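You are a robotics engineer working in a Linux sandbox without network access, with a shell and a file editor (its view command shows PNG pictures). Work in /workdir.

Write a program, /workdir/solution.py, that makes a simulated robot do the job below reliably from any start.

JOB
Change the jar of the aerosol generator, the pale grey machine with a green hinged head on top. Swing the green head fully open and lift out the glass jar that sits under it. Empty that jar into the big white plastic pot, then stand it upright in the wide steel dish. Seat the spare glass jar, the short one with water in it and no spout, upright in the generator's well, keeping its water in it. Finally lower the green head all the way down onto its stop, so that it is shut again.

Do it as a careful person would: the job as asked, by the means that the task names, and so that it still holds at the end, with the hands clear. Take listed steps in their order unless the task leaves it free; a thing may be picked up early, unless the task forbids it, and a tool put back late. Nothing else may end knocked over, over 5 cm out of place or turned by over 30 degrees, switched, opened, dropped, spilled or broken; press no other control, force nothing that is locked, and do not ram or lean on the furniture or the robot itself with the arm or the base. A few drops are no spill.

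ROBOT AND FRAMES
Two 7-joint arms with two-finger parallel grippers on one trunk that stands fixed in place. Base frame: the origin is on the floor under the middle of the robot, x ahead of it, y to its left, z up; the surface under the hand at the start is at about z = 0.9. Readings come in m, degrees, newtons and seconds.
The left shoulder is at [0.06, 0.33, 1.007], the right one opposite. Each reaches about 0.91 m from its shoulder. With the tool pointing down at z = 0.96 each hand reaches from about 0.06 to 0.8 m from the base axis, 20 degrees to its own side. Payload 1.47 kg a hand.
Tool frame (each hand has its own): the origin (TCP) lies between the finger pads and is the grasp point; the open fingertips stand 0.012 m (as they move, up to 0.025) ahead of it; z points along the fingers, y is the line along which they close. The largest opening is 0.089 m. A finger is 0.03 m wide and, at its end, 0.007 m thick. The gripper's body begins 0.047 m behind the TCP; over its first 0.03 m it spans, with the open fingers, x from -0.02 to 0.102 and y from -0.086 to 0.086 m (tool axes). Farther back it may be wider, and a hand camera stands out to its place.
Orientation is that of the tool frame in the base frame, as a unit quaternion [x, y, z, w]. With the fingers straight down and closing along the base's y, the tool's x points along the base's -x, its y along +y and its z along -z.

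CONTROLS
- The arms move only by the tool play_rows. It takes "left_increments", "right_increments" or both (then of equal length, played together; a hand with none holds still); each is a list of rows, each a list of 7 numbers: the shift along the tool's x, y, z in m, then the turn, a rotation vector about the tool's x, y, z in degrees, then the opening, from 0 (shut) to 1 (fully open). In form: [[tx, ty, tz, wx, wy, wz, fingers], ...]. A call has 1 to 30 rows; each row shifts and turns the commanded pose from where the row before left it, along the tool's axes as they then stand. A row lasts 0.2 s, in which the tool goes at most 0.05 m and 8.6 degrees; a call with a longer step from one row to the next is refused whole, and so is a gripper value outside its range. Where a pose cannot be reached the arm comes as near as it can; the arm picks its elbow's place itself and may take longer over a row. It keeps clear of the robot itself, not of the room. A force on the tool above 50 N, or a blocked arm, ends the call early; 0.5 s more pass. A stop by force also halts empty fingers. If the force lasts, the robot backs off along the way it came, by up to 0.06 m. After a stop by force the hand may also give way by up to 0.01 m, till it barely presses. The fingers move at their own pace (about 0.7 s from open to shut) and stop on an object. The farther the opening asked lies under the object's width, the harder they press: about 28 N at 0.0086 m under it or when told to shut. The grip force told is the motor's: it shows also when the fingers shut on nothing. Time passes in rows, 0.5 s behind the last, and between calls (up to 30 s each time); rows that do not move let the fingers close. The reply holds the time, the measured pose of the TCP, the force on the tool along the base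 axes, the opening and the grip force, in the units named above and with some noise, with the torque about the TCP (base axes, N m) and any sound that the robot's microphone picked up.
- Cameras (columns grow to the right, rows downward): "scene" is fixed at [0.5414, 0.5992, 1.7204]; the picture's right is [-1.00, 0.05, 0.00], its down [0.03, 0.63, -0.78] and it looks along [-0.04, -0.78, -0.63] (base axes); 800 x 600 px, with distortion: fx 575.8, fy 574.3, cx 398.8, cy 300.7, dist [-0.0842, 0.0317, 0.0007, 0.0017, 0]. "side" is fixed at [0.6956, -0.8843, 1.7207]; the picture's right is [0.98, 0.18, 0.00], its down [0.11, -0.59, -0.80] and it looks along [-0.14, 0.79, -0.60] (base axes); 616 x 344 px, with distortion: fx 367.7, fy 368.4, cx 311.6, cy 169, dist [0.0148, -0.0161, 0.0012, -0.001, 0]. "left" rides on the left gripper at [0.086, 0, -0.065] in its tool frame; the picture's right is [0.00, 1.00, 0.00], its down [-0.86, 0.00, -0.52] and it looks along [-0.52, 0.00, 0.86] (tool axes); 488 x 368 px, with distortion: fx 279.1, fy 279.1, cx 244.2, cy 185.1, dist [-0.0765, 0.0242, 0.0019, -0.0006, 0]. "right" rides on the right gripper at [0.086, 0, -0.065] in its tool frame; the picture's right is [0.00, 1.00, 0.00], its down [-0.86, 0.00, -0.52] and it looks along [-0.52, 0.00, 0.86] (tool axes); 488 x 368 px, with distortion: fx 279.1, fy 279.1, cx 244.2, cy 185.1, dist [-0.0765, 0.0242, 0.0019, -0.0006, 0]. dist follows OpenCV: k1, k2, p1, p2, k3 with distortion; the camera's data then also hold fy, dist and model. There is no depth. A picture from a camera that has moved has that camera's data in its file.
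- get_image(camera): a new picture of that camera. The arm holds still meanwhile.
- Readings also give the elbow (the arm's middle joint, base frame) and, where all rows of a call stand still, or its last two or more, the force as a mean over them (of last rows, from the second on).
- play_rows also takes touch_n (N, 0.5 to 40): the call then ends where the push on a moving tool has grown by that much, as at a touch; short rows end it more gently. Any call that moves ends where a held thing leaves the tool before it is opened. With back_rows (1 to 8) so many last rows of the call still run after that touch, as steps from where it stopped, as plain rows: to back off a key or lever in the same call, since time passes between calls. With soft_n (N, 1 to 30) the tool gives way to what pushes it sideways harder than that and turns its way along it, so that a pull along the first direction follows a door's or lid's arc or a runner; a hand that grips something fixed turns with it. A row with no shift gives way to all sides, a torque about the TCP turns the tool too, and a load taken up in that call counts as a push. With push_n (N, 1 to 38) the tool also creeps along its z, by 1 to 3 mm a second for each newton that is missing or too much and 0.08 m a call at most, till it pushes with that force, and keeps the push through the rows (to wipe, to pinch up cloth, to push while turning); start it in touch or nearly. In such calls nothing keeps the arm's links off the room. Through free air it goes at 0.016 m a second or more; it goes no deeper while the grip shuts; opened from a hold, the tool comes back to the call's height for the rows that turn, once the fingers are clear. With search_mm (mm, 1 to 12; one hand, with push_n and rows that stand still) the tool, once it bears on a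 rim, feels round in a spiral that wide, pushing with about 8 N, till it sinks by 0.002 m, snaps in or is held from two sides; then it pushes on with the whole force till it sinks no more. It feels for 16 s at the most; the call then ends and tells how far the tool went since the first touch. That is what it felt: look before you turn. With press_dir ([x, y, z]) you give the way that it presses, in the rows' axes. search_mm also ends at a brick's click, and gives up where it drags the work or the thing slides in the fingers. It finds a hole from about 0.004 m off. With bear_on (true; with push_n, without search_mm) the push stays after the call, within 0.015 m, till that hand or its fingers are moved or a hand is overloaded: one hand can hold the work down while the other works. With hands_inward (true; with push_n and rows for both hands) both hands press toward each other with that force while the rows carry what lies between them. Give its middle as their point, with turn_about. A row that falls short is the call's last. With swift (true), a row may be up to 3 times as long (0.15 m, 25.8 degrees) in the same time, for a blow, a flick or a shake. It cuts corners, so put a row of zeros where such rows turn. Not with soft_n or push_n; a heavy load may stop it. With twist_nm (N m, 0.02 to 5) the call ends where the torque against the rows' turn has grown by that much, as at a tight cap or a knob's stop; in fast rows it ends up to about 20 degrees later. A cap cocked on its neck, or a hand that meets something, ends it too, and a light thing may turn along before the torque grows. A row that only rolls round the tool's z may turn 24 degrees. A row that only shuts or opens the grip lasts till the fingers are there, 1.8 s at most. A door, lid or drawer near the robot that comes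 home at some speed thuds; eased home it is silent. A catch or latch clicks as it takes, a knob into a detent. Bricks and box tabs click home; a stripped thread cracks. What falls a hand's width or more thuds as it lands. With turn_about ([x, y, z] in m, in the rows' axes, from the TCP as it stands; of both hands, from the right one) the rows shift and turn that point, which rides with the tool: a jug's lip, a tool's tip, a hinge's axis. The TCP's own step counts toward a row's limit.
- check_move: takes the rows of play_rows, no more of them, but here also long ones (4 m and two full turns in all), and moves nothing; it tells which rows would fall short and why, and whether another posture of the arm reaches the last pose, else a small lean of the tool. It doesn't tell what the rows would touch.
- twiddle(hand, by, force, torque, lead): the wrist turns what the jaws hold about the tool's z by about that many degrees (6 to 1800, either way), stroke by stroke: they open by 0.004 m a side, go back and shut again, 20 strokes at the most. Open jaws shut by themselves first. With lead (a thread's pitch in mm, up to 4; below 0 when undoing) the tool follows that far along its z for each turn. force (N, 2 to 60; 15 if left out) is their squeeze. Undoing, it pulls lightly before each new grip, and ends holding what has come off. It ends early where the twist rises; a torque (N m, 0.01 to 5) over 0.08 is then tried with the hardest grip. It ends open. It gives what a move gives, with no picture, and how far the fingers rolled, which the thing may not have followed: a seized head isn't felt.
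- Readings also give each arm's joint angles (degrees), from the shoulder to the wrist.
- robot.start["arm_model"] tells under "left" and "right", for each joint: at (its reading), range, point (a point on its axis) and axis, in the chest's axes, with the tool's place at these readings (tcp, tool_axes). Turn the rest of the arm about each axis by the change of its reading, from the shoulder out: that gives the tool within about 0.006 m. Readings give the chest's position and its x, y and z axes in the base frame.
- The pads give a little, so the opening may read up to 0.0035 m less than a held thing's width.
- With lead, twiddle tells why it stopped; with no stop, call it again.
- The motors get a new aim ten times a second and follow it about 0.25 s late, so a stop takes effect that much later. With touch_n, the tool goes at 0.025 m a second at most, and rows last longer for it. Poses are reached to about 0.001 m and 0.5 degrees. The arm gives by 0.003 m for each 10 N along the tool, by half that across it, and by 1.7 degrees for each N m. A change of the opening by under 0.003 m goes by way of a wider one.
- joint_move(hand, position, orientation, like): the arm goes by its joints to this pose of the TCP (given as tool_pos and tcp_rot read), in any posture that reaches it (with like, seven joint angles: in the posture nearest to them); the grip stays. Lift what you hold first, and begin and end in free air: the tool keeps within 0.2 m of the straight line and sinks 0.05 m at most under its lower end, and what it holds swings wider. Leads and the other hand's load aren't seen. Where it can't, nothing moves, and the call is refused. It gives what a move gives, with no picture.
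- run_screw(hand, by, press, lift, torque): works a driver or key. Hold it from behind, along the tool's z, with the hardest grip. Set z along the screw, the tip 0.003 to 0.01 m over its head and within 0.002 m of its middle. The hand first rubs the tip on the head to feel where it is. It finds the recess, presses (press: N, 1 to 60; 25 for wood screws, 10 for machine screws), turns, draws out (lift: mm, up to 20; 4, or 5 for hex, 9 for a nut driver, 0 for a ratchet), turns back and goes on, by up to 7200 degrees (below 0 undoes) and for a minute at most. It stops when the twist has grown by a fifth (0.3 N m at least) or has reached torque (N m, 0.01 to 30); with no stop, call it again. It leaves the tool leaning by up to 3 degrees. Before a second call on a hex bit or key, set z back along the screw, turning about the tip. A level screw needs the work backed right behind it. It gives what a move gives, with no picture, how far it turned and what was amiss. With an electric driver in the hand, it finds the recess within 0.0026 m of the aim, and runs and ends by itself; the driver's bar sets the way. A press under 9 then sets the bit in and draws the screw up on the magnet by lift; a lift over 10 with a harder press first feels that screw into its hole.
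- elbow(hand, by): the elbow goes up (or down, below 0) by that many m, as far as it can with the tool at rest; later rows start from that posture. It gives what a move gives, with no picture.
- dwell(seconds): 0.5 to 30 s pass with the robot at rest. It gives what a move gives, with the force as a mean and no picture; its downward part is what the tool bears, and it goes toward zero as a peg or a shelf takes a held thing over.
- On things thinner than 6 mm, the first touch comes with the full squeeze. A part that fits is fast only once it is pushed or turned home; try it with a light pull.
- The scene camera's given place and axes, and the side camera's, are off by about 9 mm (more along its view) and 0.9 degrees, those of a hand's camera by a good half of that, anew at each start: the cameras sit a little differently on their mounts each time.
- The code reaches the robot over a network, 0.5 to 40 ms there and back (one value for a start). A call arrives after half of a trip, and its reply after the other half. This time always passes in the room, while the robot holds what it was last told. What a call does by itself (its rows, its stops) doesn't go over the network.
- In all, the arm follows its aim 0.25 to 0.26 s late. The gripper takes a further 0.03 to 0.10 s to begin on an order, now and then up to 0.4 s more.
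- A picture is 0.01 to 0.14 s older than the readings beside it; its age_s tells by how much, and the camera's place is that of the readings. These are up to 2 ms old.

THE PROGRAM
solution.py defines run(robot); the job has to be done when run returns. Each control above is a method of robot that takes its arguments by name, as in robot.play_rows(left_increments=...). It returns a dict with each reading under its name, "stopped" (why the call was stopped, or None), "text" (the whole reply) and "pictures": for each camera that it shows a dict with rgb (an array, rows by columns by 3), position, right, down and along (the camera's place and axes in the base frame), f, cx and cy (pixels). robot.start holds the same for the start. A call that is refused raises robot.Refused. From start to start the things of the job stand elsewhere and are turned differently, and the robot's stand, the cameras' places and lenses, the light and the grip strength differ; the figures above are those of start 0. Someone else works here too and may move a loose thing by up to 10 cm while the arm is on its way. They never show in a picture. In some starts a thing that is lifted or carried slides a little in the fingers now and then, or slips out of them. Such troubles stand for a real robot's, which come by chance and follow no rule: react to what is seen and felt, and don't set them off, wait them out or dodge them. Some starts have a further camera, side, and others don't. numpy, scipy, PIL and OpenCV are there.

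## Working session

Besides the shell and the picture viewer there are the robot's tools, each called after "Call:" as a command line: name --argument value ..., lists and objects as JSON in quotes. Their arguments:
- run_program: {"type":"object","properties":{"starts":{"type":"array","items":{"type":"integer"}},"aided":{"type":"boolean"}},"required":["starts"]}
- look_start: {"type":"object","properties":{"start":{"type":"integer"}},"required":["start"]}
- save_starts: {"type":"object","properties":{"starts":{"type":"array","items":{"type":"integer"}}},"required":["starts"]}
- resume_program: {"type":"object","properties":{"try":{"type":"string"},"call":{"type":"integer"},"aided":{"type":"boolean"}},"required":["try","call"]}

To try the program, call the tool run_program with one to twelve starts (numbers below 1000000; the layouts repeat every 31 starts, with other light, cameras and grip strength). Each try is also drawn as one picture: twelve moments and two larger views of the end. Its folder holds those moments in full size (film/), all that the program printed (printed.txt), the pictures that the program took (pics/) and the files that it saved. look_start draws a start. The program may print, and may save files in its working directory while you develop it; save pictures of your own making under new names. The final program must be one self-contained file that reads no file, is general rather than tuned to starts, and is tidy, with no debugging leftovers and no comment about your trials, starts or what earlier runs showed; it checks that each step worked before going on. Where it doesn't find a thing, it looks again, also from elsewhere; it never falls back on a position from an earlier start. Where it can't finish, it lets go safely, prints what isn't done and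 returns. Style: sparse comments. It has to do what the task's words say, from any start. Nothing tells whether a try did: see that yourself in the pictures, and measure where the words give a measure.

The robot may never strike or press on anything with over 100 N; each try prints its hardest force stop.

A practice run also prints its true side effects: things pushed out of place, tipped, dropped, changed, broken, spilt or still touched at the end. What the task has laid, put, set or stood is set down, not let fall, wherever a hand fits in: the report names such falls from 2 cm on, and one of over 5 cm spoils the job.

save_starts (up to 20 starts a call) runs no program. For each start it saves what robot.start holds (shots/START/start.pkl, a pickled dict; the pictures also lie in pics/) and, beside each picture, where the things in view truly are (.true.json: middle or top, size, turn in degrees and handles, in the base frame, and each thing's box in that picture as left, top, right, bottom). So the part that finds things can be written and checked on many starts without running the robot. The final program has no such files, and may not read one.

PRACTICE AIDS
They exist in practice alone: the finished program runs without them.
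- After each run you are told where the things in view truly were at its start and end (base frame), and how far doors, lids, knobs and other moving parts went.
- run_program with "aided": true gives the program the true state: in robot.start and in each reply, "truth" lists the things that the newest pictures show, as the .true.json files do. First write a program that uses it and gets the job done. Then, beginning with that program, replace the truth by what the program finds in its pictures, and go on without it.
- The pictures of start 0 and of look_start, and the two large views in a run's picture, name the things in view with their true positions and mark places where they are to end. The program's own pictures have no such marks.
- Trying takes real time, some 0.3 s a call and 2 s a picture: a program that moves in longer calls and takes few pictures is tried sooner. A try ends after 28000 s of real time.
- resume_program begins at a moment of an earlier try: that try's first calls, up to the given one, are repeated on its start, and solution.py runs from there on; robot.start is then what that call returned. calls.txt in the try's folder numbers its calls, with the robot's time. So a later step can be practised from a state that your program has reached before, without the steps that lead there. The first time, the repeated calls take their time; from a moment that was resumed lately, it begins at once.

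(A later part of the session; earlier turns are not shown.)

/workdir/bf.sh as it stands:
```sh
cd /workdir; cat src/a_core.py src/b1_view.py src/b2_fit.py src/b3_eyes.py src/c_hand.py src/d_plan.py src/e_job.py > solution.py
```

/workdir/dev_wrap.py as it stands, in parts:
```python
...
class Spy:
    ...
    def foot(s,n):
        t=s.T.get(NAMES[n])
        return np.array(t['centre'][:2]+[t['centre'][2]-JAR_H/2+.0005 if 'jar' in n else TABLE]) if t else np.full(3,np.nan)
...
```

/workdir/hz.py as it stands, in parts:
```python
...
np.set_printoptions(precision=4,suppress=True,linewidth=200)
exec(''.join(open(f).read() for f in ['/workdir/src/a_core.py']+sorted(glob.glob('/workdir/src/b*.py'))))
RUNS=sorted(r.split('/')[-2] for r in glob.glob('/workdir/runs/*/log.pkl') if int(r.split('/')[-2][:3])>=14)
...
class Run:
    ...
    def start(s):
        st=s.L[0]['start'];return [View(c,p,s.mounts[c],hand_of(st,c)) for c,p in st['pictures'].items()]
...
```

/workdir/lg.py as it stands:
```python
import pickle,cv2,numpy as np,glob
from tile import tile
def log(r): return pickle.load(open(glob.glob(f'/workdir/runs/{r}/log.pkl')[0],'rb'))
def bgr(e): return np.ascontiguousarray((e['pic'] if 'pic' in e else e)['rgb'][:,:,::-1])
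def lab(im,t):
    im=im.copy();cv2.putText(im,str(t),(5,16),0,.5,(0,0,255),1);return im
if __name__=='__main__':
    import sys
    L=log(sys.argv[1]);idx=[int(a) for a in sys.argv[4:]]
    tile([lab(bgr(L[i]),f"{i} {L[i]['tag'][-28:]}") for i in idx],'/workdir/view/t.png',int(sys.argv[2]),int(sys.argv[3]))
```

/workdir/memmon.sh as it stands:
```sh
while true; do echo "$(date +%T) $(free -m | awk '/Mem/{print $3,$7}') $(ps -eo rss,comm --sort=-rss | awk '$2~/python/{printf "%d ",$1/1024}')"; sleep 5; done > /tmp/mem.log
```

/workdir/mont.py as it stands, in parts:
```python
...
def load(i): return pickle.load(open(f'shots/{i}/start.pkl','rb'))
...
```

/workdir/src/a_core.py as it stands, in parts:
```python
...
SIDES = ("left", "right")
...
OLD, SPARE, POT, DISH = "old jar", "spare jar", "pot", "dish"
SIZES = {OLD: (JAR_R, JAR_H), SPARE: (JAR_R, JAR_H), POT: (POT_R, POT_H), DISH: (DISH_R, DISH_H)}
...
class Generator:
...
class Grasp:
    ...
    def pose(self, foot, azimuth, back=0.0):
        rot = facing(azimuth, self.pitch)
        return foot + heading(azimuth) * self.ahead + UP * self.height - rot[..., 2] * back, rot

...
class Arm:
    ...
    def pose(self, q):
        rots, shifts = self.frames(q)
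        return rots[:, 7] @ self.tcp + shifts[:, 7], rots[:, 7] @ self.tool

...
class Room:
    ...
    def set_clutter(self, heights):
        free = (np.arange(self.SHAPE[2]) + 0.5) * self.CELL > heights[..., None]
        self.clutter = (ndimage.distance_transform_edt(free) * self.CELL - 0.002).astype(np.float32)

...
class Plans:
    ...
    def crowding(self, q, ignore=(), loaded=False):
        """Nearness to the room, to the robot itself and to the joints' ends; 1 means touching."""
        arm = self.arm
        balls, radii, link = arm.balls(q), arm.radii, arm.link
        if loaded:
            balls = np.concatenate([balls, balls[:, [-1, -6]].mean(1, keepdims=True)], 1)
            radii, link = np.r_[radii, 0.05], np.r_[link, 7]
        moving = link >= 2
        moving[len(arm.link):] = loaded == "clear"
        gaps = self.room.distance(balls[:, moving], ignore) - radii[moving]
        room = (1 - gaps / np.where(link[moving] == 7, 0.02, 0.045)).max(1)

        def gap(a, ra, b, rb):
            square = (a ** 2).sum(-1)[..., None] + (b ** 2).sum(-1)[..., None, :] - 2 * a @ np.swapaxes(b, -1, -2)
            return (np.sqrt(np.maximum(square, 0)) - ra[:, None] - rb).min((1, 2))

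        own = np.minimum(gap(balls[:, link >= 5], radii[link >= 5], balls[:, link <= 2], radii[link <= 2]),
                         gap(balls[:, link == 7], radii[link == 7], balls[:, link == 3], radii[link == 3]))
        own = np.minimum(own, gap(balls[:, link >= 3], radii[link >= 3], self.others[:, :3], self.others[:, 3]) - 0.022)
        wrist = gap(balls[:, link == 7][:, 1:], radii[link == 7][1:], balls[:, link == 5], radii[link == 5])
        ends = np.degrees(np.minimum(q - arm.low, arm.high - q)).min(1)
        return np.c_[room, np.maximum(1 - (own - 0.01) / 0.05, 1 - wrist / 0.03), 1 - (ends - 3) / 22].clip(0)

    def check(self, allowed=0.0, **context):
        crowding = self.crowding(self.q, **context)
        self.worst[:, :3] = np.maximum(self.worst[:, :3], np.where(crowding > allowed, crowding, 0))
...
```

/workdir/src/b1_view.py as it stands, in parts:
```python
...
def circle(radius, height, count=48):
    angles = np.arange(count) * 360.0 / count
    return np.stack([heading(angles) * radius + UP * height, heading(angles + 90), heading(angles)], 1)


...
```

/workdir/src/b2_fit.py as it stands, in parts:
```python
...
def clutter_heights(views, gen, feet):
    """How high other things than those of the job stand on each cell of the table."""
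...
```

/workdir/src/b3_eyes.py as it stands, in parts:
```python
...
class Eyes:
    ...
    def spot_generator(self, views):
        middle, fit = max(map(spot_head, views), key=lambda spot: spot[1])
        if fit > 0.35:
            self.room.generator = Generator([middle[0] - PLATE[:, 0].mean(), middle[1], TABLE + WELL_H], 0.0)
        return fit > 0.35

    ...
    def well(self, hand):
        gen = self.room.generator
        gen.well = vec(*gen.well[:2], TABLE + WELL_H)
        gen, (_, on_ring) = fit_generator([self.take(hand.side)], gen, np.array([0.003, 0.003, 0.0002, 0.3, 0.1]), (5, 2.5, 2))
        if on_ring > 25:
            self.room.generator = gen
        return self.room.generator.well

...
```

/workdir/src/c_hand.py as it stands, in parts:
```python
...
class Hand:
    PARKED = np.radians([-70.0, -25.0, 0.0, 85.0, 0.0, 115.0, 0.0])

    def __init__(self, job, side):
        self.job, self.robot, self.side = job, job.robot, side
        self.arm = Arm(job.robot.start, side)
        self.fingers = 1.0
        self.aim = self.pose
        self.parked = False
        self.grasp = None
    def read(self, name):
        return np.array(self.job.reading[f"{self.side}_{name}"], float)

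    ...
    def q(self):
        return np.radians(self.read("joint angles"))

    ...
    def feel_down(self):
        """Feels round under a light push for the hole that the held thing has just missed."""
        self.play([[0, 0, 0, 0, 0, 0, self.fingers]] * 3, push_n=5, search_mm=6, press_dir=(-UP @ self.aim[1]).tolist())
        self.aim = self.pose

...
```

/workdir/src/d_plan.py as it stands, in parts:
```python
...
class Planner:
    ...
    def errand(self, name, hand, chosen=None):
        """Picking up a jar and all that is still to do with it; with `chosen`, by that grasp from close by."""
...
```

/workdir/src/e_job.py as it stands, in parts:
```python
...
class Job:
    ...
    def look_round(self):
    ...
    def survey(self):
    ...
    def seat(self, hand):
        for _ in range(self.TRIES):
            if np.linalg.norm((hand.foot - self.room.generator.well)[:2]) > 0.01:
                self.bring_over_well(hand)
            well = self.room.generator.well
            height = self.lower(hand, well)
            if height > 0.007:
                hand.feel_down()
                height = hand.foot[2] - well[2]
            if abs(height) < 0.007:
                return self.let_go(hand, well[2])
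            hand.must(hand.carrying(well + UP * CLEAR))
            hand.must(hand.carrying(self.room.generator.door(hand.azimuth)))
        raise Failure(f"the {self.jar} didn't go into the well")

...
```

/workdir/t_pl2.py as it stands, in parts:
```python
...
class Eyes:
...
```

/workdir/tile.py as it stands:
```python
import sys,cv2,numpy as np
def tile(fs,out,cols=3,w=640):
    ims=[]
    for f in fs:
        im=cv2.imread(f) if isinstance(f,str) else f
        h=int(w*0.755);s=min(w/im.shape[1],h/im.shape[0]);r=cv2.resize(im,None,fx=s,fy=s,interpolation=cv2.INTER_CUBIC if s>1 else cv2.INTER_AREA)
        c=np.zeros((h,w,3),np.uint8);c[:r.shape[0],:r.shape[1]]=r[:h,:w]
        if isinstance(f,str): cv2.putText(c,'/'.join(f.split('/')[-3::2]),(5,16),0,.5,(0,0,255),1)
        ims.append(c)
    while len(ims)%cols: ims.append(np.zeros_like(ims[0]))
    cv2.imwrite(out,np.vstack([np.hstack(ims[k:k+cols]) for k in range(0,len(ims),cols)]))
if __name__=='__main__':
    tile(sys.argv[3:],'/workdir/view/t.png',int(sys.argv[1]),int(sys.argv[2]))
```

Call:
run_program --starts '[6,19,20,21,23,24,25,8]' --aided true

```text
start 6: the program ran to its end; ended at 323 s after 188 calls; force stops 0; side effects: none; picture: runs/023_start6/film.png
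truly, at the start (base frame, m): generator head middle [0.724, -0.24, 1.091], turned to -0.0 degrees (shut 0.0, open 100.0); generator jar middle [0.705, -0.24, 1.039], turned -90.0 degrees; waste water pot middle [0.313, -0.592, 0.965], turned 169.0 degrees; steel parts dish middle [0.292, -0.285, 0.921], turned -72.0 degrees; spare jar middle [0.304, 0.023, 0.939], turned 88.0 degrees; well of the generator top [0.705, -0.24, 1.0], turned -90.0 degrees; weighing dish middle [0.48, 0.265, 0.912], turned -90.0 degrees; stirring spoon middle [0.54, 0.41, 0.907], turned -83.0 degrees; salt pot middle [0.52, 0.16, 0.93], turned -90.0 degrees; lab oven heat dial middle [0.509, 0.575, 0.972], turned to 0.0 degrees (shut 0.0, open 270.0); lab balance tare button middle [0.661, 0.28, 0.961], slid to -0.0 (shut 0.0, open 0.002); beaker middle [0.5, 0.05, 0.947], turned -90.0 degrees; cleaner spray trigger middle [0.713, 0.13, 1.125], turned to -0.0 degrees (shut 0.0, open 20.0); lab oven door middle [0.526, 0.732, 1.255], turned to 0.0 degrees (shut 0.0, open 110.0)
truly, at the end (base frame, m): generator head middle [0.724, -0.24, 1.091], turned to -0.0 degrees (shut 0.0, open 100.0); generator jar middle [0.292, -0.286, 0.953], turned -172.0 degrees; waste water pot middle [0.313, -0.592, 0.965], turned 170.0 degrees; steel parts dish middle [0.292, -0.285, 0.921], turned -72.0 degrees; spare jar middle [0.706, -0.241, 1.039], turned 4.0 degrees; well of the generator top [0.705, -0.24, 1.0], turned -90.0 degrees; lab oven door middle [0.526, 0.732, 1.255], turned to 0.0 degrees (shut 0.0, open 110.0)
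truly, parts that move: generator head turns from 0 (shut) to 100 (open) degrees: -0 at the start, -0 to 100 on the way, -0 at the end; lab oven heat dial turns from 0 (shut) to 270 (open) degrees: 0 at the start, 0 to 0 on the way, 0 at the end; lab balance tare button slides from 0 (shut) to 2 (open) mm: -0 at the start, -0 to -0 on the way, -0 at the end; cleaner spray trigger turns from 0 (shut) to 20 (open) degrees: -0 at the start, -0 to -0 on the way, -0 at the end; lab oven door turns from 0 (shut) to 110 (open) degrees: 0 at the start, 0 to 0 on the way, 0 at the end; lab balance side door slides from 0 (shut) to 108 (open) mm: 0 at the start, 0 to 0 on the way, 0 at the end; fan speed dial turns from -120 (shut) to 120 (open) degrees: -120 at the start, -120 to -120 on the way, -120 at the end; fan switch turns from -12 (shut) to 12 (open) degrees: -12 at the start, -12 to -12 on the way, -12 at the end
  lower 127 4.3 mm
cpu 54 pics 46

start 19: the program ran to its end; ended at 339 s after 188 calls; force stops 0; side effects: none; picture: runs/023_start19/film.png
truly, at the start (base frame, m): generator head middle [0.724, -0.14, 1.091], turned to -0.0 degrees (shut 0.0, open 100.0); generator jar middle [0.705, -0.14, 1.039], turned -90.0 degrees; waste water pot middle [0.286, -0.578, 0.965], turned -106.0 degrees; steel parts dish middle [0.248, -0.005, 0.921], turned -91.0 degrees; spare jar middle [0.304, -0.178, 0.939], turned -142.0 degrees; well of the generator top [0.705, -0.14, 1.0], turned -90.0 degrees; weighing dish middle [0.48, 0.365, 0.912], turned -90.0 degrees; salt pot middle [0.52, 0.26, 0.93], turned -90.0 degrees; beaker middle [0.5, 0.15, 0.947], turned -90.0 degrees; cleaner spray trigger middle [0.713, 0.23, 1.125], turned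 to -0.0 degrees (shut 0.0, open 20.0); stirring spoon middle [0.54, 0.51, 0.907], turned -83.0 degrees; lab balance tare button middle [0.662, 0.38, 0.961], slid to -0.0 (shut 0.0, open 0.002)
truly, at the end (base frame, m): generator head middle [0.724, -0.14, 1.091], turned to -0.0 degrees (shut 0.0, open 100.0); generator jar middle [0.248, -0.006, 0.953], turned -30.0 degrees; waste water pot middle [0.286, -0.578, 0.965], turned -106.0 degrees; steel parts dish middle [0.248, -0.005, 0.921], turned -91.0 degrees; spare jar middle [0.703, -0.141, 1.039], turned 106.0 degrees; well of the generator top [0.705, -0.14, 1.0], turned -90.0 degrees; lab oven door middle [0.527, 0.831, 1.255], turned to 0.0 degrees (shut 0.0, open 110.0)
truly, parts that move: generator head turns from 0 (shut) to 100 (open) degrees: -0 at the start, -0 to 100 on the way, -0 at the end; cleaner spray trigger turns from 0 (shut) to 20 (open) degrees: -0 at the start, -0 to -0 on the way, -0 at the end; lab balance tare button slides from 0 (shut) to 2 (open) mm: -0 at the start, -0 to -0 on the way, -0 at the end; lab oven heat dial turns from 0 (shut) to 270 (open) degrees: 0 at the start, 0 to 0 on the way, 0 at the end; lab oven door turns from 0 (shut) to 110 (open) degrees: 0 at the start, 0 to 0 on the way, 0 at the end; generator switch turns from -12 (shut) to 12 (open) degrees: -12 at the start, -12 to -12 on the way, -12 at the end; fan speed dial turns from -120 (shut) to 120 (open) degrees: -120 at the start, -120 to -120 on the way, -120 at the end; fan switch turns from -12 (shut) to 12 (open) degrees: -12 at the start, -12 to -12 on the way, -12 at the end
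  lower 155 3.7 mm
  head 184 True [1.3, -0.7, -2.6] 0.0 -0.0
cpu 66 pics 46

start 20: the program ran to its end; ended at 360 s after 192 calls; force stops 0; side effects: none; picture: runs/023_start20/film.png
truly, at the start (base frame, m): generator head middle [0.724, -0.14, 1.091], turned to -0.0 degrees (shut 0.0, open 100.0); generator jar middle [0.705, -0.14, 1.039], turned -90.0 degrees; waste water pot middle [0.237, -0.58, 0.965], turned 21.0 degrees; steel parts dish middle [0.271, -0.153, 0.921], turned -109.0 degrees; spare jar middle [0.265, 0.168, 0.939], turned -61.0 degrees; well of the generator top [0.705, -0.14, 1.0], turned -90.0 degrees; weighing dish middle [0.48, 0.365, 0.912], turned -90.0 degrees; salt pot middle [0.52, 0.26, 0.93], turned -90.0 degrees; beaker middle [0.5, 0.15, 0.947], turned -90.0 degrees; cleaner spray trigger middle [0.713, 0.23, 1.125], turned to -0.0 degrees (shut 0.0, open 20.0); stirring spoon middle [0.54, 0.51, 0.907], turned -83.0 degrees; lab balance tare button middle [0.662, 0.38, 0.961], slid to -0.0 (shut 0.0, open 0.002)
truly, at the end (base frame, m): generator head middle [0.724, -0.14, 1.091], turned to -0.0 degrees (shut 0.0, open 100.0); generator jar middle [0.272, -0.155, 0.953], turned -152.0 degrees; waste water pot middle [0.237, -0.58, 0.965], turned 21.0 degrees; steel parts dish middle [0.271, -0.153, 0.921], turned -109.0 degrees; spare jar middle [0.707, -0.141, 1.039], turned -140.0 degrees; well of the generator top [0.705, -0.14, 1.0], turned -90.0 degrees; lab oven door middle [0.527, 0.831, 1.255], turned to 0.0 degrees (shut 0.0, open 110.0)
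truly, parts that move: generator head turns from 0 (shut) to 100 (open) degrees: -0 at the start, -0 to 100 on the way, -0 at the end; cleaner spray trigger turns from 0 (shut) to 20 (open) degrees: -0 at the start, -0 to -0 on the way, -0 at the end; lab balance tare button slides from 0 (shut) to 2 (open) mm: -0 at the start, -0 to -0 on the way, -0 at the end; lab oven door turns from 0 (shut) to 110 (open) degrees: 0 at the start, 0 to 0 on the way, 0 at the end; generator switch turns from -12 (shut) to 12 (open) degrees: -12 at the start, -12 to -12 on the way, -12 at the end; fan speed dial turns from -120 (shut) to 120 (open) degrees: -120 at the start, -120 to -120 on the way, -120 at the end; fan switch turns from -12 (shut) to 12 (open) degrees: -12 at the start, -12 to -12 on the way, -12 at the end; second drawer slides from 0 (shut) to 475 (open) mm: 0 at the start, 0 to 0 on the way, 0 at the end
  UNWIND 184 1.2 [0.0, 0.0, 0.0, 0.0] 
cpu 69 pics 46

start 21: the program ran to its end; ended at 351 s after 192 calls; force stops 0; side effects: none; picture: runs/023_start21/film.png
truly, at the start (base frame, m): generator head middle [0.724, 0.06, 1.091], turned to -0.0 degrees (shut 0.0, open 100.0); generator jar middle [0.705, 0.06, 1.039], turned -90.0 degrees; waste water pot middle [0.263, -0.147, 0.965], turned 62.0 degrees; steel parts dish middle [0.241, 0.063, 0.921], turned 81.0 degrees; spare jar middle [0.215, 0.263, 0.939], turned 134.0 degrees; well of the generator top [0.705, 0.06, 1.0], turned -90.0 degrees; absolute filter middle [0.495, -0.41, 0.95], turned -86.0 degrees; clogged filter middle [0.52, -0.32, 0.95], turned -77.0 degrees; memory card middle [0.48, -0.23, 0.902], turned -78.0 degrees; coarse filter middle [0.515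, -0.505, 0.95], turned -99.0 degrees; fan speed dial middle [0.648, -0.312, 0.962], turned to -120.0 degrees (shut -120.0, open 120.0); memory card middle [0.57, -0.215, 0.902], turned -107.0 degrees; test record card middle [0.48, -0.08, 0.901], turned -90.0 degrees
truly, at the end (base frame, m): generator head middle [0.724, 0.06, 1.091], turned to -0.0 degrees (shut 0.0, open 100.0); generator jar middle [0.241, 0.063, 0.953], turned 54.0 degrees; waste water pot middle [0.263, -0.147, 0.965], turned 62.0 degrees; steel parts dish middle [0.241, 0.063, 0.921], turned 81.0 degrees; spare jar middle [0.708, 0.06, 1.039], turned -115.0 degrees; well of the generator top [0.705, 0.06, 1.0], turned -90.0 degrees
truly, parts that move: generator head turns from 0 (shut) to 100 (open) degrees: -0 at the start, -0 to 100 on the way, -0 at the end; fan speed dial turns from -120 (shut) to 120 (open) degrees: -120 at the start, -120 to -120 on the way, -120 at the end; cleaner spray trigger turns from 0 (shut) to 20 (open) degrees: -0 at the start, -0 to -0 on the way, -0 at the end; generator switch turns from -12 (shut) to 12 (open) degrees: -12 at the start, -12 to -12 on the way, -12 at the end; fan switch turns from -12 (shut) to 12 (open) degrees: -12 at the start, -12 to -12 on the way, -12 at the end; lab balance tare button slides from 0 (shut) to 2 (open) mm: -0 at the start, -0 to -0 on the way, -0 at the end; lab oven heat dial turns from 0 (shut) to 270 (open) degrees: 0 at the start, 0 to 0 on the way, 0 at the end; lab balance side door slides from 0 (shut) to 108 (open) mm: 0 at the start, 0 to 0 on the way, 0 at the end
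cpu 65 pics 46

start 23: the program ran to its end; ended at 377 s after 207 calls; force stops 0; side effects: none; picture: runs/023_start23/film.png
truly, at the start (base frame, m): generator head middle [0.724, 0.16, 1.091], turned to -0.0 degrees (shut 0.0, open 100.0); generator jar middle [0.705, 0.16, 1.039], turned -90.0 degrees; waste water pot middle [0.245, -0.093, 0.965], turned 31.0 degrees; steel parts dish middle [0.348, 0.076, 0.921], turned 180.0 degrees; spare jar middle [0.203, 0.349, 0.939], turned -155.0 degrees; well of the generator top [0.705, 0.16, 1.0], turned -90.0 degrees; absolute filter middle [0.495, -0.31, 0.95], turned -86.0 degrees; coarse filter middle [0.515, -0.405, 0.95], turned -99.0 degrees; clogged filter middle [0.52, -0.22, 0.95], turned -77.0 degrees; memory card middle [0.48, -0.13, 0.902], turned -78.0 degrees; fan speed dial middle [0.648, -0.212, 0.962], turned to -120.0 degrees (shut -120.0, open 120.0)
truly, at the end (base frame, m): generator head middle [0.724, 0.16, 1.091], turned to -0.0 degrees (shut 0.0, open 100.0); generator jar middle [0.35, 0.07, 0.953], turned 20.0 degrees; waste water pot middle [0.245, -0.093, 0.965], turned 31.0 degrees; steel parts dish middle [0.348, 0.076, 0.921], turned 180.0 degrees; spare jar middle [0.704, 0.161, 1.039], turned -87.0 degrees; well of the generator top [0.705, 0.16, 1.0], turned -90.0 degrees
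truly, parts that move: generator head turns from 0 (shut) to 100 (open) degrees: -0 at the start, -0 to 100 on the way, -0 at the end; fan speed dial turns from -120 (shut) to 120 (open) degrees: -120 at the start, -120 to -120 on the way, -120 at the end; cleaner spray trigger turns from 0 (shut) to 20 (open) degrees: -0 at the start, -0 to -0 on the way, -0 at the end; generator switch turns from -12 (shut) to 12 (open) degrees: -12 at the start, -12 to -12 on the way, -12 at the end; fan switch turns from -12 (shut) to 12 (open) degrees: -12 at the start, -12 to -12 on the way, -12 at the end; lab balance side door slides from 0 (shut) to 108 (open) mm: 0 at the start, 0 to 0 on the way, 0 at the end; lab balance tare button slides from 0 (shut) to 2 (open) mm: -0 at the start, -0 to -0 on the way, -0 at the end
!! MOVED spare jar [0.203, 0.349, 0.939] [0.212, 0.362, 0.939] 0 t 37.0 call 21
  survey 58 None {'spa': [-10.4, -11.6, 0.0]} tilt 0 0
  held 130 [-0.9, 1.6, 0.7] h 47 tilt -7/0
  lower 135 3.9 mm
  UNWIND 199 1.3 [0.0, 0.0, 0.0, 0.0] 
cpu 69 pics 47

start 24: the program ran to its end; ended at 339 s after 188 calls; force stops 0; side effects: none; picture: runs/023_start24/film.png
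truly, at the start (base frame, m): generator head middle [0.724, 0.16, 1.091], turned to -0.0 degrees (shut 0.0, open 100.0); generator jar middle [0.705, 0.16, 1.039], turned -90.0 degrees; waste water pot middle [0.321, -0.145, 0.965], turned -5.0 degrees; steel parts dish middle [0.253, 0.121, 0.921], turned -164.0 degrees; spare jar middle [0.277, 0.443, 0.939], turned -29.0 degrees; well of the generator top [0.705, 0.16, 1.0], turned -90.0 degrees; absolute filter middle [0.495, -0.31, 0.95], turned -86.0 degrees; coarse filter middle [0.515, -0.405, 0.95], turned -99.0 degrees; clogged filter middle [0.52, -0.22, 0.95], turned -77.0 degrees; memory card middle [0.48, -0.13, 0.902], turned -78.0 degrees; fan speed dial middle [0.648, -0.212, 0.962], turned to -120.0 degrees (shut -120.0, open 120.0)
truly, at the end (base frame, m): generator head middle [0.724, 0.16, 1.091], turned to -0.0 degrees (shut 0.0, open 100.0); generator jar middle [0.252, 0.121, 0.953], turned 93.0 degrees; waste water pot middle [0.321, -0.145, 0.965], turned -5.0 degrees; steel parts dish middle [0.253, 0.121, 0.921], turned -164.0 degrees; spare jar middle [0.704, 0.16, 1.039], turned 8.0 degrees; well of the generator top [0.705, 0.16, 1.0], turned -90.0 degrees
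truly, parts that move: generator head turns from 0 (shut) to 100 (open) degrees: -0 at the start, -0 to 100 on the way, -0 at the end; fan speed dial turns from -120 (shut) to 120 (open) degrees: -120 at the start, -120 to -120 on the way, -120 at the end; cleaner spray trigger turns from 0 (shut) to 20 (open) degrees: -0 at the start, -0 to -0 on the way, -0 at the end; generator switch turns from -12 (shut) to 12 (open) degrees: -12 at the start, -12 to -12 on the way, -12 at the end; fan switch turns from -12 (shut) to 12 (open) degrees: -12 at the start, -12 to -12 on the way, -12 at the end; lab balance tare button slides from 0 (shut) to 2 (open) mm: -0 at the start, -0 to -0 on the way, -0 at the end
  lower 127 7.9 mm
cpu 65 pics 46

start 25: the program ran to its end; ended at 343 s after 192 calls; force stops 0; side effects: none; picture: runs/023_start25/film.png
truly, at the start (base frame, m): generator head middle [0.774, 0.16, 1.091], turned to -0.0 degrees (shut 0.0, open 100.0); generator jar middle [0.755, 0.16, 1.039], turned -90.0 degrees; waste water pot middle [0.353, -0.121, 0.965], turned 66.0 degrees; steel parts dish middle [0.3, 0.178, 0.921], turned -78.0 degrees; spare jar middle [0.542, 0.295, 0.939], turned -2.0 degrees; well of the generator top [0.755, 0.16, 1.0], turned -90.0 degrees; absolute filter middle [0.545, -0.31, 0.95], turned -86.0 degrees; coarse filter middle [0.565, -0.405, 0.95], turned -99.0 degrees; clogged filter middle [0.57, -0.22, 0.95], turned -77.0 degrees; memory card middle [0.53, -0.13, 0.902], turned -78.0 degrees
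truly, at the end (base frame, m): generator head middle [0.774, 0.16, 1.091], turned to -0.0 degrees (shut 0.0, open 100.0); generator jar middle [0.3, 0.178, 0.953], turned 137.0 degrees; waste water pot middle [0.353, -0.121, 0.965], turned 66.0 degrees; steel parts dish middle [0.3, 0.178, 0.921], turned -78.0 degrees; spare jar middle [0.757, 0.159, 1.039], turned -4.0 degrees; well of the generator top [0.755, 0.16, 1.0], turned -90.0 degrees
truly, parts that move: generator head turns from 0 (shut) to 100 (open) degrees: -0 at the start, -0 to 100 on the way, -0 at the end; cleaner spray trigger turns from 0 (shut) to 20 (open) degrees: -0 at the start, -0 to -0 on the way, -0 at the end; generator switch turns from -12 (shut) to 12 (open) degrees: -12 at the start, -12 to -12 on the way, -12 at the end; fan speed dial turns from -120 (shut) to 120 (open) degrees: -120 at the start, -120 to -120 on the way, -120 at the end; fan switch turns from -12 (shut) to 12 (open) degrees: -12 at the start, -12 to -12 on the way, -12 at the end
  UNWIND 184 0.7 [0.0, 0.0, 0.0, 0.0] 
cpu 65 pics 46

start 8: the program ran to its end; ended at 369 s after 196 calls; force stops 0; side effects: none; picture: runs/023_start8/film.png
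truly, at the start (base frame, m): generator head middle [0.724, -0.04, 1.091], turned to -0.0 degrees (shut 0.0, open 100.0); generator jar middle [0.705, -0.04, 1.039], turned -90.0 degrees; waste water pot middle [0.233, -0.448, 0.965], turned -3.0 degrees; steel parts dish middle [0.251, 0.062, 0.921], turned 95.0 degrees; spare jar middle [0.535, 0.117, 0.939], turned -167.0 degrees; well of the generator top [0.705, -0.04, 1.0], turned -90.0 degrees
truly, at the end (base frame, m): generator head middle [0.724, -0.04, 1.091], turned to -0.0 degrees (shut 0.0, open 100.0); generator jar middle [0.256, 0.063, 0.953], turned 5.0 degrees; waste water pot middle [0.233, -0.448, 0.965], turned -3.0 degrees; steel parts dish middle [0.251, 0.062, 0.921], turned 95.0 degrees; spare jar middle [0.706, -0.04, 1.039], turned -171.0 degrees; well of the generator top [0.705, -0.04, 1.0], turned -90.0 degrees
truly, parts that move: generator head turns from 0 (shut) to 100 (open) degrees: -0 at the start, -0 to 100 on the way, -0 at the end; cleaner spray trigger turns from 0 (shut) to 20 (open) degrees: -0 at the start, -0 to -0 on the way, -0 at the end; generator switch turns from -12 (shut) to 12 (open) degrees: -12 at the start, -12 to -12 on the way, -12 at the end; fan speed dial turns from -120 (shut) to 120 (open) degrees: -120 at the start, -120 to -120 on the way, -120 at the end; fan switch turns from -12 (shut) to 12 (open) degrees: -12 at the start, -12 to -12 on the way, -12 at the end; lab balance side door slides from 0 (shut) to 108 (open) mm: 0 at the start, 0 to 0 on the way, 0 at the end; lab balance tare button slides from 0 (shut) to 2 (open) mm: -0 at the start, -0 to -0 on the way, -0 at the end
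  held 99 [-0.7, 0.2, 4.1] h 46 tilt -1/0
  held 101 [-0.7, -0.1, 4.1] h 46 tilt 0/1
  held 104 [-0.5, -0.5, 4.3] h 46 tilt -0/1
  held 108 [-0.4, -0.4, 4.8] h 46 tilt 0/1
  held 118 [0.5, -1.0, 5.0] h 46 tilt 1/1
  held 121 [0.7, -0.8, 4.6] h 46 tilt 0/0
  held 126 [0.3, -1.5, 4.5] h 46 tilt 1/1
  lower 131 5.3 mm
reach 144 left 3.6 [0.9, 0.0, 0.0, 0.0] pit28 pic-2 sea-11
cpu 66 pics 46
```

```bash
cd /workdir; sort -k2 -n -r /tmp/mem.log | head -2; pkill -f memmon.sh; sed -n 1,30p runs/023_start23/calls.txt | tr '\n' ';'; python - <<'EOF'
from lg import log
L=log('023_start23')
for i,e in enumerate(L[1:12],1):
    t=e['truth'].get('spare jar',{})
    print(i,e['n'],e['tag'],e['cam'],e['reading']['time_s'],t.get('centre'),'spare jar' in e['seen'],e['reading']['left_elbow'],e['reading']['left_tool_pos'],e['reading']['left_joint angles'])
EOF
```

```text
16:44:50 3336 648 427 426 423 422 422 420 416 412 26 16 16 16 16 15 15 15 15 
16:44:45 3335 648 427 426 423 422 422 420 416 412 26 16 16 16 16 15 15 15 15 
1 2.8 s play_rows;2 3.7 s elbow;3 6.6 s play_rows;4 7.6 s elbow;5 13.4 s play_rows;6 14.4 s elbow;7 17.8 s play_rows;8 18.6 s elbow;9 18.7 s get_image;10 18.8 s get_image;11 21.3 s play_rows;12 22.2 s elbow;13 25.1 s play_rows;14 26.9 s elbow;15 26.9 s get_image;16 29.2 s play_rows;17 30.1 s elbow;18 31.8 s play_rows;19 32.7 s elbow;20 32.7 s get_image;21 37.0 s play_rows;22 38.5 s elbow;23 40.9 s play_rows;24 42.2 s elbow;25 42.3 s get_image;26 44.5 s play_rows;27 46.1 s elbow;28 47.8 s play_rows;29 48.8 s elbow;30 48.8 s get_image;1 9 survey.look_round.take_fixed.take scene 18.6 [0.203, 0.349, 0.939] True [-0.0134, 0.2836, 1.2934] [0.1544, 0.592, 1.295] [-41.5, -26.5, -15.0, 84.4, -8.9, 116.2, 10.4]
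2 10 survey.look_round.take_fixed.take side 18.6 [0.203, 0.349, 0.939] True [-0.0134, 0.2836, 1.2934] [0.1544, 0.592, 1.295] [-41.5, -26.5, -15.0, 84.4, -8.9, 116.2, 10.4]
3 15 survey.look_round.take left 26.9 [0.203, 0.349, 0.939] True [0.0142, 0.2161, 1.2799] [0.2896, 0.5879, 1.2799] [-71.2, -33.9, -6.2, 112.1, 46.0, 91.3, -76.2]
4 20 survey.look_round.take left 32.7 [0.203, 0.349, 0.939] True [0.0394, 0.2785, 1.2997] [0.4022, 0.4685, 1.2805] [-57.9, -20.5, 8.0, 93.1, 39.0, 104.0, -79.7]
5 25 survey.look_round.take left 42.2 [0.212, 0.362, 0.939] True [-0.1621, 0.3915, 1.1944] [0.29, 0.3279, 1.28] [17.1, -61.0, 5.6, 122.6, -24.0, 87.2, 40.6]
6 30 survey.look_round.take left 48.8 [0.212, 0.362, 0.939] True [0.0496, 0.6005, 1.124] [0.2897, 0.2192, 1.18] [88.5, -77.2, 4.3, 160.7, -71.2, 96.7, 85.1]
7 39 survey.look_round.take right 64.3 [0.212, 0.362, 0.939] True [-0.0216, 0.2883, 1.2918] [0.1555, 0.5919, 1.2944] [-35.7, -27.2, -17.7, 84.4, -10.7, 116.6, 12.7]
8 44 survey.look_round.take right 69.7 [0.212, 0.362, 0.939] True [-0.0196, 0.2894, 1.29] [0.1554, 0.592, 1.2944] [-35.7, -27.2, -17.7, 84.4, -10.7, 116.5, 12.7]
9 49 survey.look_round.take right 76.0 [0.212, 0.362, 0.939] True [-0.0196, 0.2894, 1.29] [0.1553, 0.5921, 1.2944] [-35.7, -27.2, -17.7, 84.4, -10.7, 116.5, 12.6]
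10 54 survey.look_round.take right 82.9 [0.212, 0.362, 0.939] True [-0.0196, 0.2894, 1.29] [0.1555, 0.592, 1.2944] [-35.7, -27.2, -17.7, 84.4, -10.7, 116.5, 12.7]
11 67 swing_head.see_head.head.take left 128.9 [0.212, 0.362, 0.939] True [-0.0075, 0.3025, 1.2946] [0.5654, 0.1603, 1.17] [-5.9, -23.7, 20.7, 132.8, -59.4, 10.4, 72.3]
```

View /workdir/runs/023_start23/film.png

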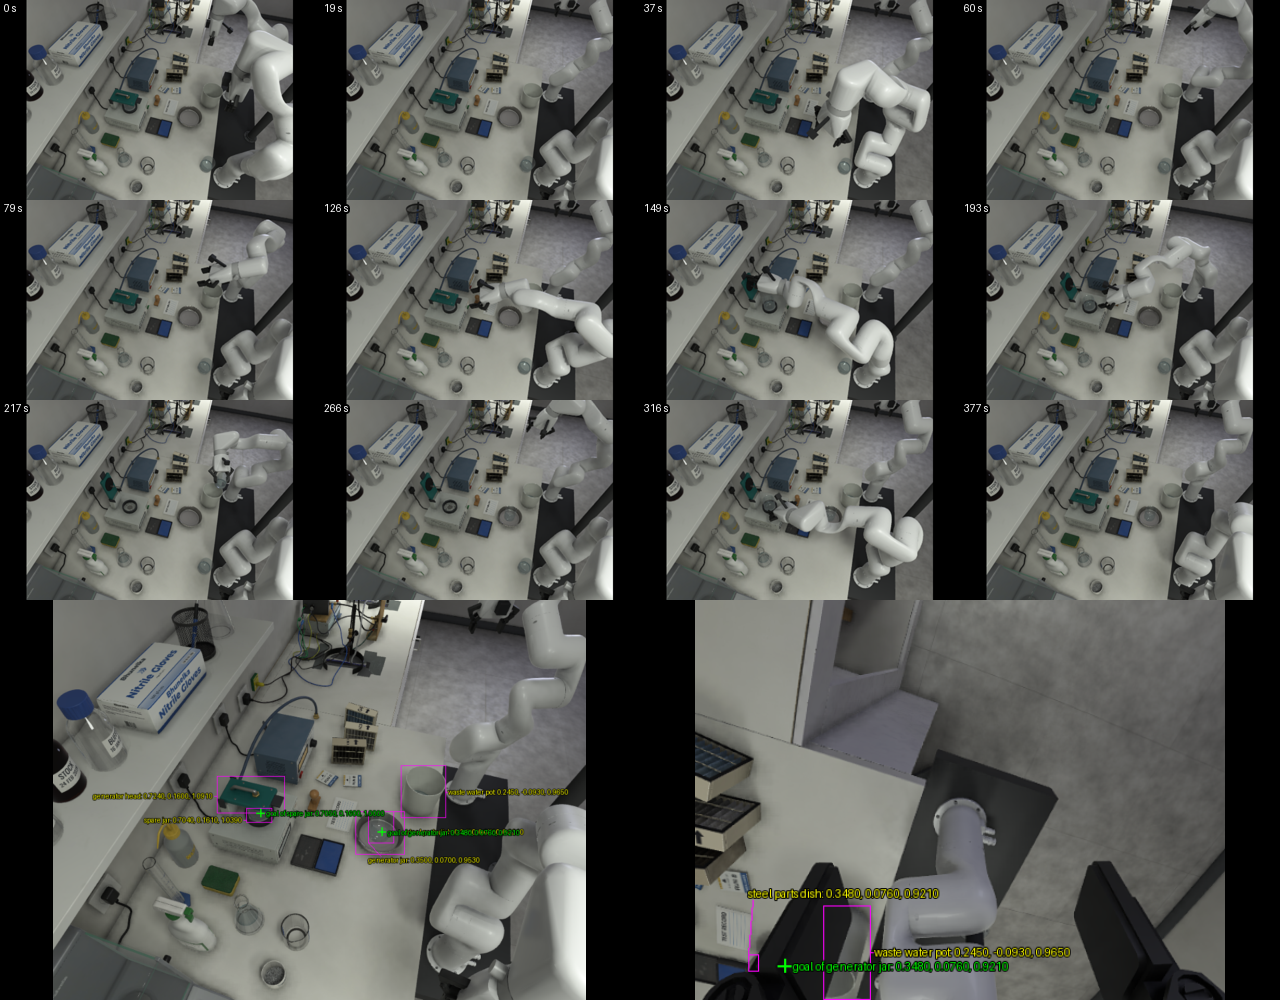

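```bash
cd /workdir && cat > solution.py <<'EOF'
def run(robot):
    s = robot.start
    print({k: s[k] for k in s if k.startswith("left_")})
    print([t for t in s.get("truth", []) if "spare" in t["name"]])
EOF
python - <<'EOF'
import glob,json,numpy as np
rows=[]
for d in sorted(glob.glob('/workdir/shots/*'),key=lambda p:int(p.split('/')[-1])):
    T={}
    for f in glob.glob(d+'/pics/*.true.json')+glob.glob(d+'/*.true.json'):
        j=json.load(open(f));j=j if isinstance(j,list) else j.get('things',j)
        for t in j: T[t['name']]=t
    o=[]
    for n,r in(('spare jar',.034),('waste water pot',.061),('steel parts dish',.074)):
        if n in T:
            c=np.array(T[n]['centre'][:2])
            for s in(1,-1):
                g=np.linalg.norm(c-[.06,.33*s])-r
                if g<.17:o.append('%s %s %.3f %s'%(n[:5],'L' if s>0 else 'R',g,c))
    if o: print(d.split('/')[-1],o)
EOF
```

```text
6 ['steel R 0.162 [ 0.292 -0.285]']
8 ['waste R 0.148 [ 0.233 -0.448]']
13 ['steel L 0.094 [0.225 0.299]']
14 ['waste R 0.138 [ 0.237 -0.42 ]']
21 ['spare L 0.135 [0.215 0.263]']
23 ['spare L 0.110 [0.203 0.349]']
```

Call:
resume_program --try "023_start23" --call 21 --aided true

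```text
start 23: the program ran to its end; ended at 37 s after 0 calls; force stops 0; side effects: none; picture: runs/024_start23/film.png
truly, at the start (base frame, m): generator head middle [0.724, 0.16, 1.091], turned to -0.0 degrees (shut 0.0, open 100.0); generator jar middle [0.705, 0.16, 1.039], turned -90.0 degrees; waste water pot middle [0.245, -0.093, 0.965], turned 31.0 degrees; steel parts dish middle [0.348, 0.076, 0.921], turned 180.0 degrees; spare jar middle [0.203, 0.349, 0.939], turned -155.0 degrees; well of the generator top [0.705, 0.16, 1.0], turned -90.0 degrees; absolute filter middle [0.495, -0.31, 0.95], turned -86.0 degrees; coarse filter middle [0.515, -0.405, 0.95], turned -99.0 degrees; clogged filter middle [0.52, -0.22, 0.95], turned -77.0 degrees; memory card middle [0.48, -0.13, 0.902], turned -78.0 degrees; fan speed dial middle [0.648, -0.212, 0.962], turned to -120.0 degrees (shut -120.0, open 120.0)
truly, at the end (base frame, m): generator head middle [0.724, 0.16, 1.091], turned to -0.0 degrees (shut 0.0, open 100.0); generator jar middle [0.705, 0.16, 1.039], turned -90.0 degrees; waste water pot middle [0.245, -0.093, 0.965], turned 31.0 degrees; steel parts dish middle [0.348, 0.076, 0.921], turned 180.0 degrees; spare jar middle [0.212, 0.362, 0.939], turned -164.0 degrees; well of the generator top [0.705, 0.16, 1.0], turned -90.0 degrees; beaker middle [0.5, 0.45, 0.947], turned -90.0 degrees; cleaner spray trigger middle [0.713, 0.53, 1.125], turned to -0.0 degrees (shut 0.0, open 20.0)
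truly, parts that move: generator head turns from 0 (shut) to 100 (open) degrees: -0 at the start, -0 to -0 on the way, -0 at the end; fan speed dial turns from -120 (shut) to 120 (open) degrees: -120 at the start, -120 to -120 on the way, -120 at the end; cleaner spray trigger turns from 0 (shut) to 20 (open) degrees: -0 at the start, -0 to -0 on the way, -0 at the end
{'left_tool_pos': [0.3513, 0.3914, 1.3068], 'left_tcp_rot': [0.889, 0.452, 0.058, -0.039], 'left_ft_force': [0.6, 0.3, 0.7], 'left_wrist_torque': [0.02, 0.04, 0.0], 'left_opening': 0.0886, 'left_grip_force': 0.1, 'left_joint angles': [-86.0, -34.3, 36.1, 77.5, 21.6, 121.1, 13.2], 'left_elbow': [0.0839, 0.1966, 1.2736]}
[{'name': 'spare jar', 'centre': [0.212, 0.362, 0.939], 'size': [0.068, 0.068, 0.079], 'yaw': -164.0, 'tilt': 0, 'foot_top_z': [0.9, 0.979]}]
```

```bash
cd /workdir && python - <<'EOF'
p='src/a_core.py';s=open(p).read()
old="        ends = np.degrees(np.minimum(q - arm.low, arm.high - q)).min(1)\n"
new='''        ends = np.degrees(np.minimum(q - arm.low, arm.high - q)).min(1)
        if self.room.clutter is None:
            # Turned far out, the shoulder's bulge sweeps the bench's edge, where something may stand.
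            ends = np.minimum(ends, 70 - np.abs(np.degrees(q[:, 0])))
'''
assert old in s
open(p,'w').write(s.replace(old,new))
EOF
cat > t_sv.py <<'EOF'
from hz import *
exec(open('src/c_hand.py').read()+open('src/d_plan.py').read()+open('src/e_job.py').read())
class Rb: pass
def travel(h,plan):
    h.parked=False;h.aim=plan['entry'],plan['entry axes'];h.job.reading[h.side+'_joint angles']=np.degrees(plan['q']);O.append('%s%.1f(%d)'%(h.side[0],plan['cost'],np.degrees(plan['q'][0])));return True
Hand.travel=travel
Eyes.take=lambda e,c:c
for n in sys.argv[1:]:
    rb=Rb();rb.start=pickle.load(open(f'shots/{n}/start.pkl','rb'));j=Job(rb);j.reading=dict(rb.start);O=[]
    j.eyes.spot_generator(j.eyes.start_views)
    try: V=j.look_round()
    except Failure as e: V=[];O.append(str(e))
    print(n,j.room.generator.well[:2].round(2),sum(v in SIDES for v in V),*O,flush=True)
EOF
(python t_sv.py 0 2 4 6 8 10 13 > /tmp/a.txt & python t_sv.py 19 21 22 23 27 29 30 > /tmp/b.txt; wait); cat /tmp/a.txt /tmp/b.txt
```

```text
0 [ 0.76 -0.09] 8 r0.2(-44) l0.2(-44) l0.1(-12) l0.0(3) l0.7(48) l0.3(49) l0.3(-44) r0.9(-48) r0.0(-34) r0.5(48) r0.8(51) r0.2(-45)
2 [0.8  0.15] 8 r0.2(-46) l0.2(-45) l0.9(-50) l0.0(-38) l0.1(17) l0.1(46) l0.2(-45) r0.1(14) r0.0(37) r0.2(39) r0.0(41) r0.3(-45)
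4 [ 0.7  -0.04] 8 l0.3(-50) r0.2(-45) l0.2(-28) l0.0(-12) l1.0(44) l1.4(56) l0.3(-44) r0.7(-40) r0.0(-23) r0.7(46) r1.6(51) r0.3(-47)
6 [ 0.73 -0.26] 8 l0.2(-45) r0.2(-46) l0.5(45) l0.1(39) l0.7(47) l0.6(40) l0.3(-47) r0.3(-51) r0.0(-38) r0.5(-8) r1.5(60) r0.3(-45)
8 [ 0.71 -0.04] 8 r0.2(-44) l0.2(-42) l0.3(-22) l0.0(-3) l0.8(41) l1.3(57) l0.3(-43) r0.6(-39) r0.0(-22) r0.6(47) r1.8(60) r0.3(-44)
10 [ 0.77 -0.15] 8 l0.2(-46) r0.2(-45) l0.1(23) l0.0(46) l0.6(37) l0.2(39) l0.3(-47) r1.0(-52) r0.0(-37) r0.6(33) r0.6(54) r0.2(-45)
13 [0.73 0.14] 8 r0.2(-45) l0.2(-46) l1.0(-51) l0.0(-40) l0.2(41) l1.2(44) l0.3(-46) r0.1(6) r0.0(26) r0.9(37) r0.9(37) r0.3(-44)
19 [ 0.7  -0.13] 8 l0.2(-46) r0.2(-44) l0.1(-4) l0.0(12) l1.0(19) l0.8(45) l0.3(-47) r0.9(-50) r0.0(-37) r0.8(54) r1.4(57) r0.3(-45)
21 [0.71 0.07] 8 r0.2(-46) l0.2(-45) l0.8(-53) l0.0(-40) l0.8(56) l1.7(54) l0.3(-44) r0.1(-23) r0.0(-6) r0.8(46) r0.7(47) r0.3(-43)
22 [ 0.69 -0.33] 8 l0.2(-45) r0.2(-44) l0.9(47) l0.1(41) l0.7(44) l0.7(46) l0.3(-46) r0.1(-44) r0.0(-35) r0.1(-26) r1.7(-19) r0.2(-44)
23 [0.7  0.17] 8 r0.2(-46) l0.2(-45) l0.9(-50) l0.0(-41) l0.2(28) l1.1(55) l0.2(-45) r0.2(33) r0.1(36) r0.8(36) r1.3(53) r0.3(-43)
27 [0.8  0.11] 8 r0.2(-46) l0.2(-43) l0.7(-51) l0.0(-39) l0.3(31) l0.3(50) l0.3(-43) r0.1(-22) r0.0(-8) r0.3(35) r0.1(47) r0.3(-44)
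29 [0.78 0.13] 8 r0.2(-45) l0.2(-46) l1.0(-50) l0.0(-39) l0.2(35) l0.4(50) l0.2(-45) r0.1(-3) r0.0(15) r0.5(27) r0.2(48) r0.3(-47)
30 [0.75 0.24] 8 r0.2(-46) l0.2(-46) l0.4(-40) l0.0(-27) l0.1(-23) l0.8(52) l0.2(-45) r0.6(34) r0.0(41) r0.6(37) r0.6(53) r0.3(-43)
```

```bash
cd /workdir && python - <<'EOF'
p='src/a_core.py';s=open(p).read()
s=s.replace("70 - np.abs(np.degrees(q[:, 0]))","70 + np.degrees(q[:, 0])")
open(p,'w').write(s)
p='src/c_hand.py';s=open(p).read()
s=s.replace("[-70.0, -25.0, 0.0, 85.0, 0.0, 115.0, 0.0]","[-42.0, -26.0, -15.0, 84.0, -9.0, 116.0, 10.0]")
open(p,'w').write(s)
EOF
cat > t_cr.py <<'EOF'
import hz
from hz import *
exec(open('src/c_hand.py').read()+open('src/d_plan.py').read()+open('src/e_job.py').read())
class Rb: pass
R=Run(sys.argv[1]);rb=Rb();rb.start=R.L[0]['start'];j=Job(rb);room=j.room
i=[k for k,e in enumerate(R.L) if k and e['jar']==OLD][-1];e=R.L[i]
room.generator=g=Generator(e['gen']['well'],e['gen']['yaw'],0);room.feet=dict(R.L[R.ns]['feet'])
H=clutter_heights(R.survey()+[v for v in R.start() if v.hand],g,room.feet);room.set_clutter(H);g.angle=100
room.feet=dict(e['feet']);j.reading=dict(e['reading']);j.emptied=True
im=cv2.applyColorMap((H/.2*255).clip(0,255).astype(np.uint8),cv2.COLORMAP_JET);im=cv2.resize(im,None,fx=6,fy=6,interpolation=0)
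for n,f in room.feet.items(): cv2.circle(im,(int((f[1]+.9)*600),int((f[0]-.1)*600)),int(SIZES[n][0]*600),(255,255,255))
cv2.imwrite('view/t.png',im[::-1,::-1])
for h in j.hands:
    j.reading[h.side+'_joint angles']=np.degrees(h.PARKED);p,rot=h.arm.pose(h.PARKED[None]);h.aim=p[0],rot[0];h.parked=True
for h in j.hands:
    for k in range(3):
        b=j.planner.errand(SPARE,h);print(h.side,'%.1f'%b['cost'],b['worst'].round(2),'pick %d pitch %d'%(b['pick'],b['pitch']),flush=True)
EOF
python t_cr.py 023_start8
```

```text
left 3.5 [0.87 0.33 0.   0.  ] pick -1 pitch 29
left 3.4 [0.86 0.26 0.14 0.  ] pick -1 pitch 25
left 3.3 [0.89 0.   0.   0.  ] pick 0 pitch 34
right 3.2 [0.87 0.15 0.   0.  ] pick -1 pitch 26
right 3.3 [0.87 0.22 0.   0.  ] pick 0 pitch 31
right 3.4 [0.88 0.31 0.   0.1 ] pick 0 pitch 30
```

View /workdir/view/t.png

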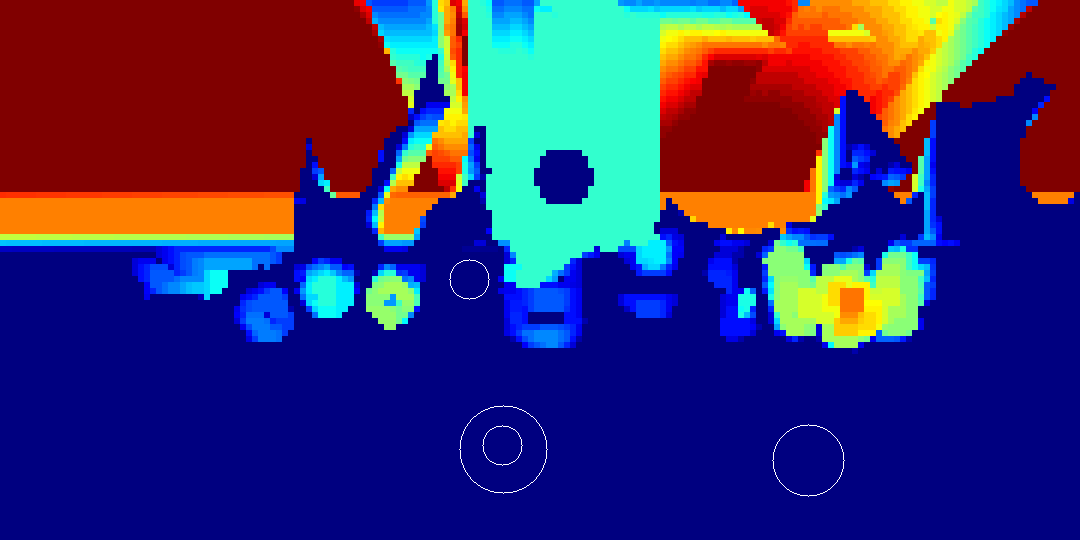

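```bash
cd /workdir && python - <<'EOF'
p='src/e_job.py';s=open(p).read()
old='''            if height > 0.007:
                hand.feel_down()
                height = hand.foot[2] - well[2]
            if abs(height) < 0.007:
'''
new='''            if height > 0.006:
                hand.feel_down()
                height = hand.foot[2] - well[2]
            if abs(height) < 0.01:
'''
assert old in s
open(p,'w').write(s.replace(old,new))
EOF
sh bf.sh; cat > lint.py <<'EOF'
import ast,re,collections
s=open('/workdir/solution.py').read();t=ast.parse(s)
words=collections.Counter(re.findall(r'[A-Za-z_]\w*',s))
for n in ast.walk(t):
    if isinstance(n,(ast.FunctionDef,ast.ClassDef)) and words[n.name]<2 and words[n.name.lstrip('_')]<2: print('unused def',n.name)
    if isinstance(n,ast.Name) and isinstance(n.ctx,ast.Store) and words[n.id]<2: print('unused name',n.id,n.lineno)
    if isinstance(n,ast.Attribute) and isinstance(n.ctx,ast.Store) and words[n.attr]<2: print('unused attr',n.attr)
    if isinstance(n,ast.FunctionDef):
        loads={m.id for m in ast.walk(n) if isinstance(m,ast.Name) and isinstance(m.ctx,ast.Load)}
        for m in ast.walk(n):
            if isinstance(m,ast.Name) and isinstance(m.ctx,ast.Store) and m.id not in loads and m.id!='_': print('unused local',m.id,m.lineno)
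        for a in n.args.args:
            if a.arg not in loads and a.arg not in('self','cls'): print('unused arg',n.name,a.arg)
for i,l in enumerate(s.split('\n'),1):
    if len(l)>120: print('long',i,len(l),l.strip()[:70])
print(len(s.split('\n')),'lines')
EOF
python lint.py; for n in $(ls shots); do ls shots/$n/pics | grep -q side.png || echo -n "noside $n; "; done
```

```text
unused local k 764
unused def __getitem__
unused def _glare
long 365 127 return dict({name: values[k] for name, values in self.choices.items()}
long 435 123 lens = np.array([[picture["f"], 0, picture["cx"]], [0, picture.get("fy
long 552 122 return (grain[..., 0] * (x * x - y * y) + grain[..., 1] * 2 * x * y) *
long 1008 121 for place, reach, hidden in ((feet[DISH] + UP * DISH_FLOOR, 0.04, 0.0)
long 1042 124 fits = [fit_generator([view], Generator(gen.well, gen.yaw, angle + off
long 1051 127 gen, (_, on_ring) = fit_generator([self.take(hand.side)], gen, np.arra
1705 lines
```

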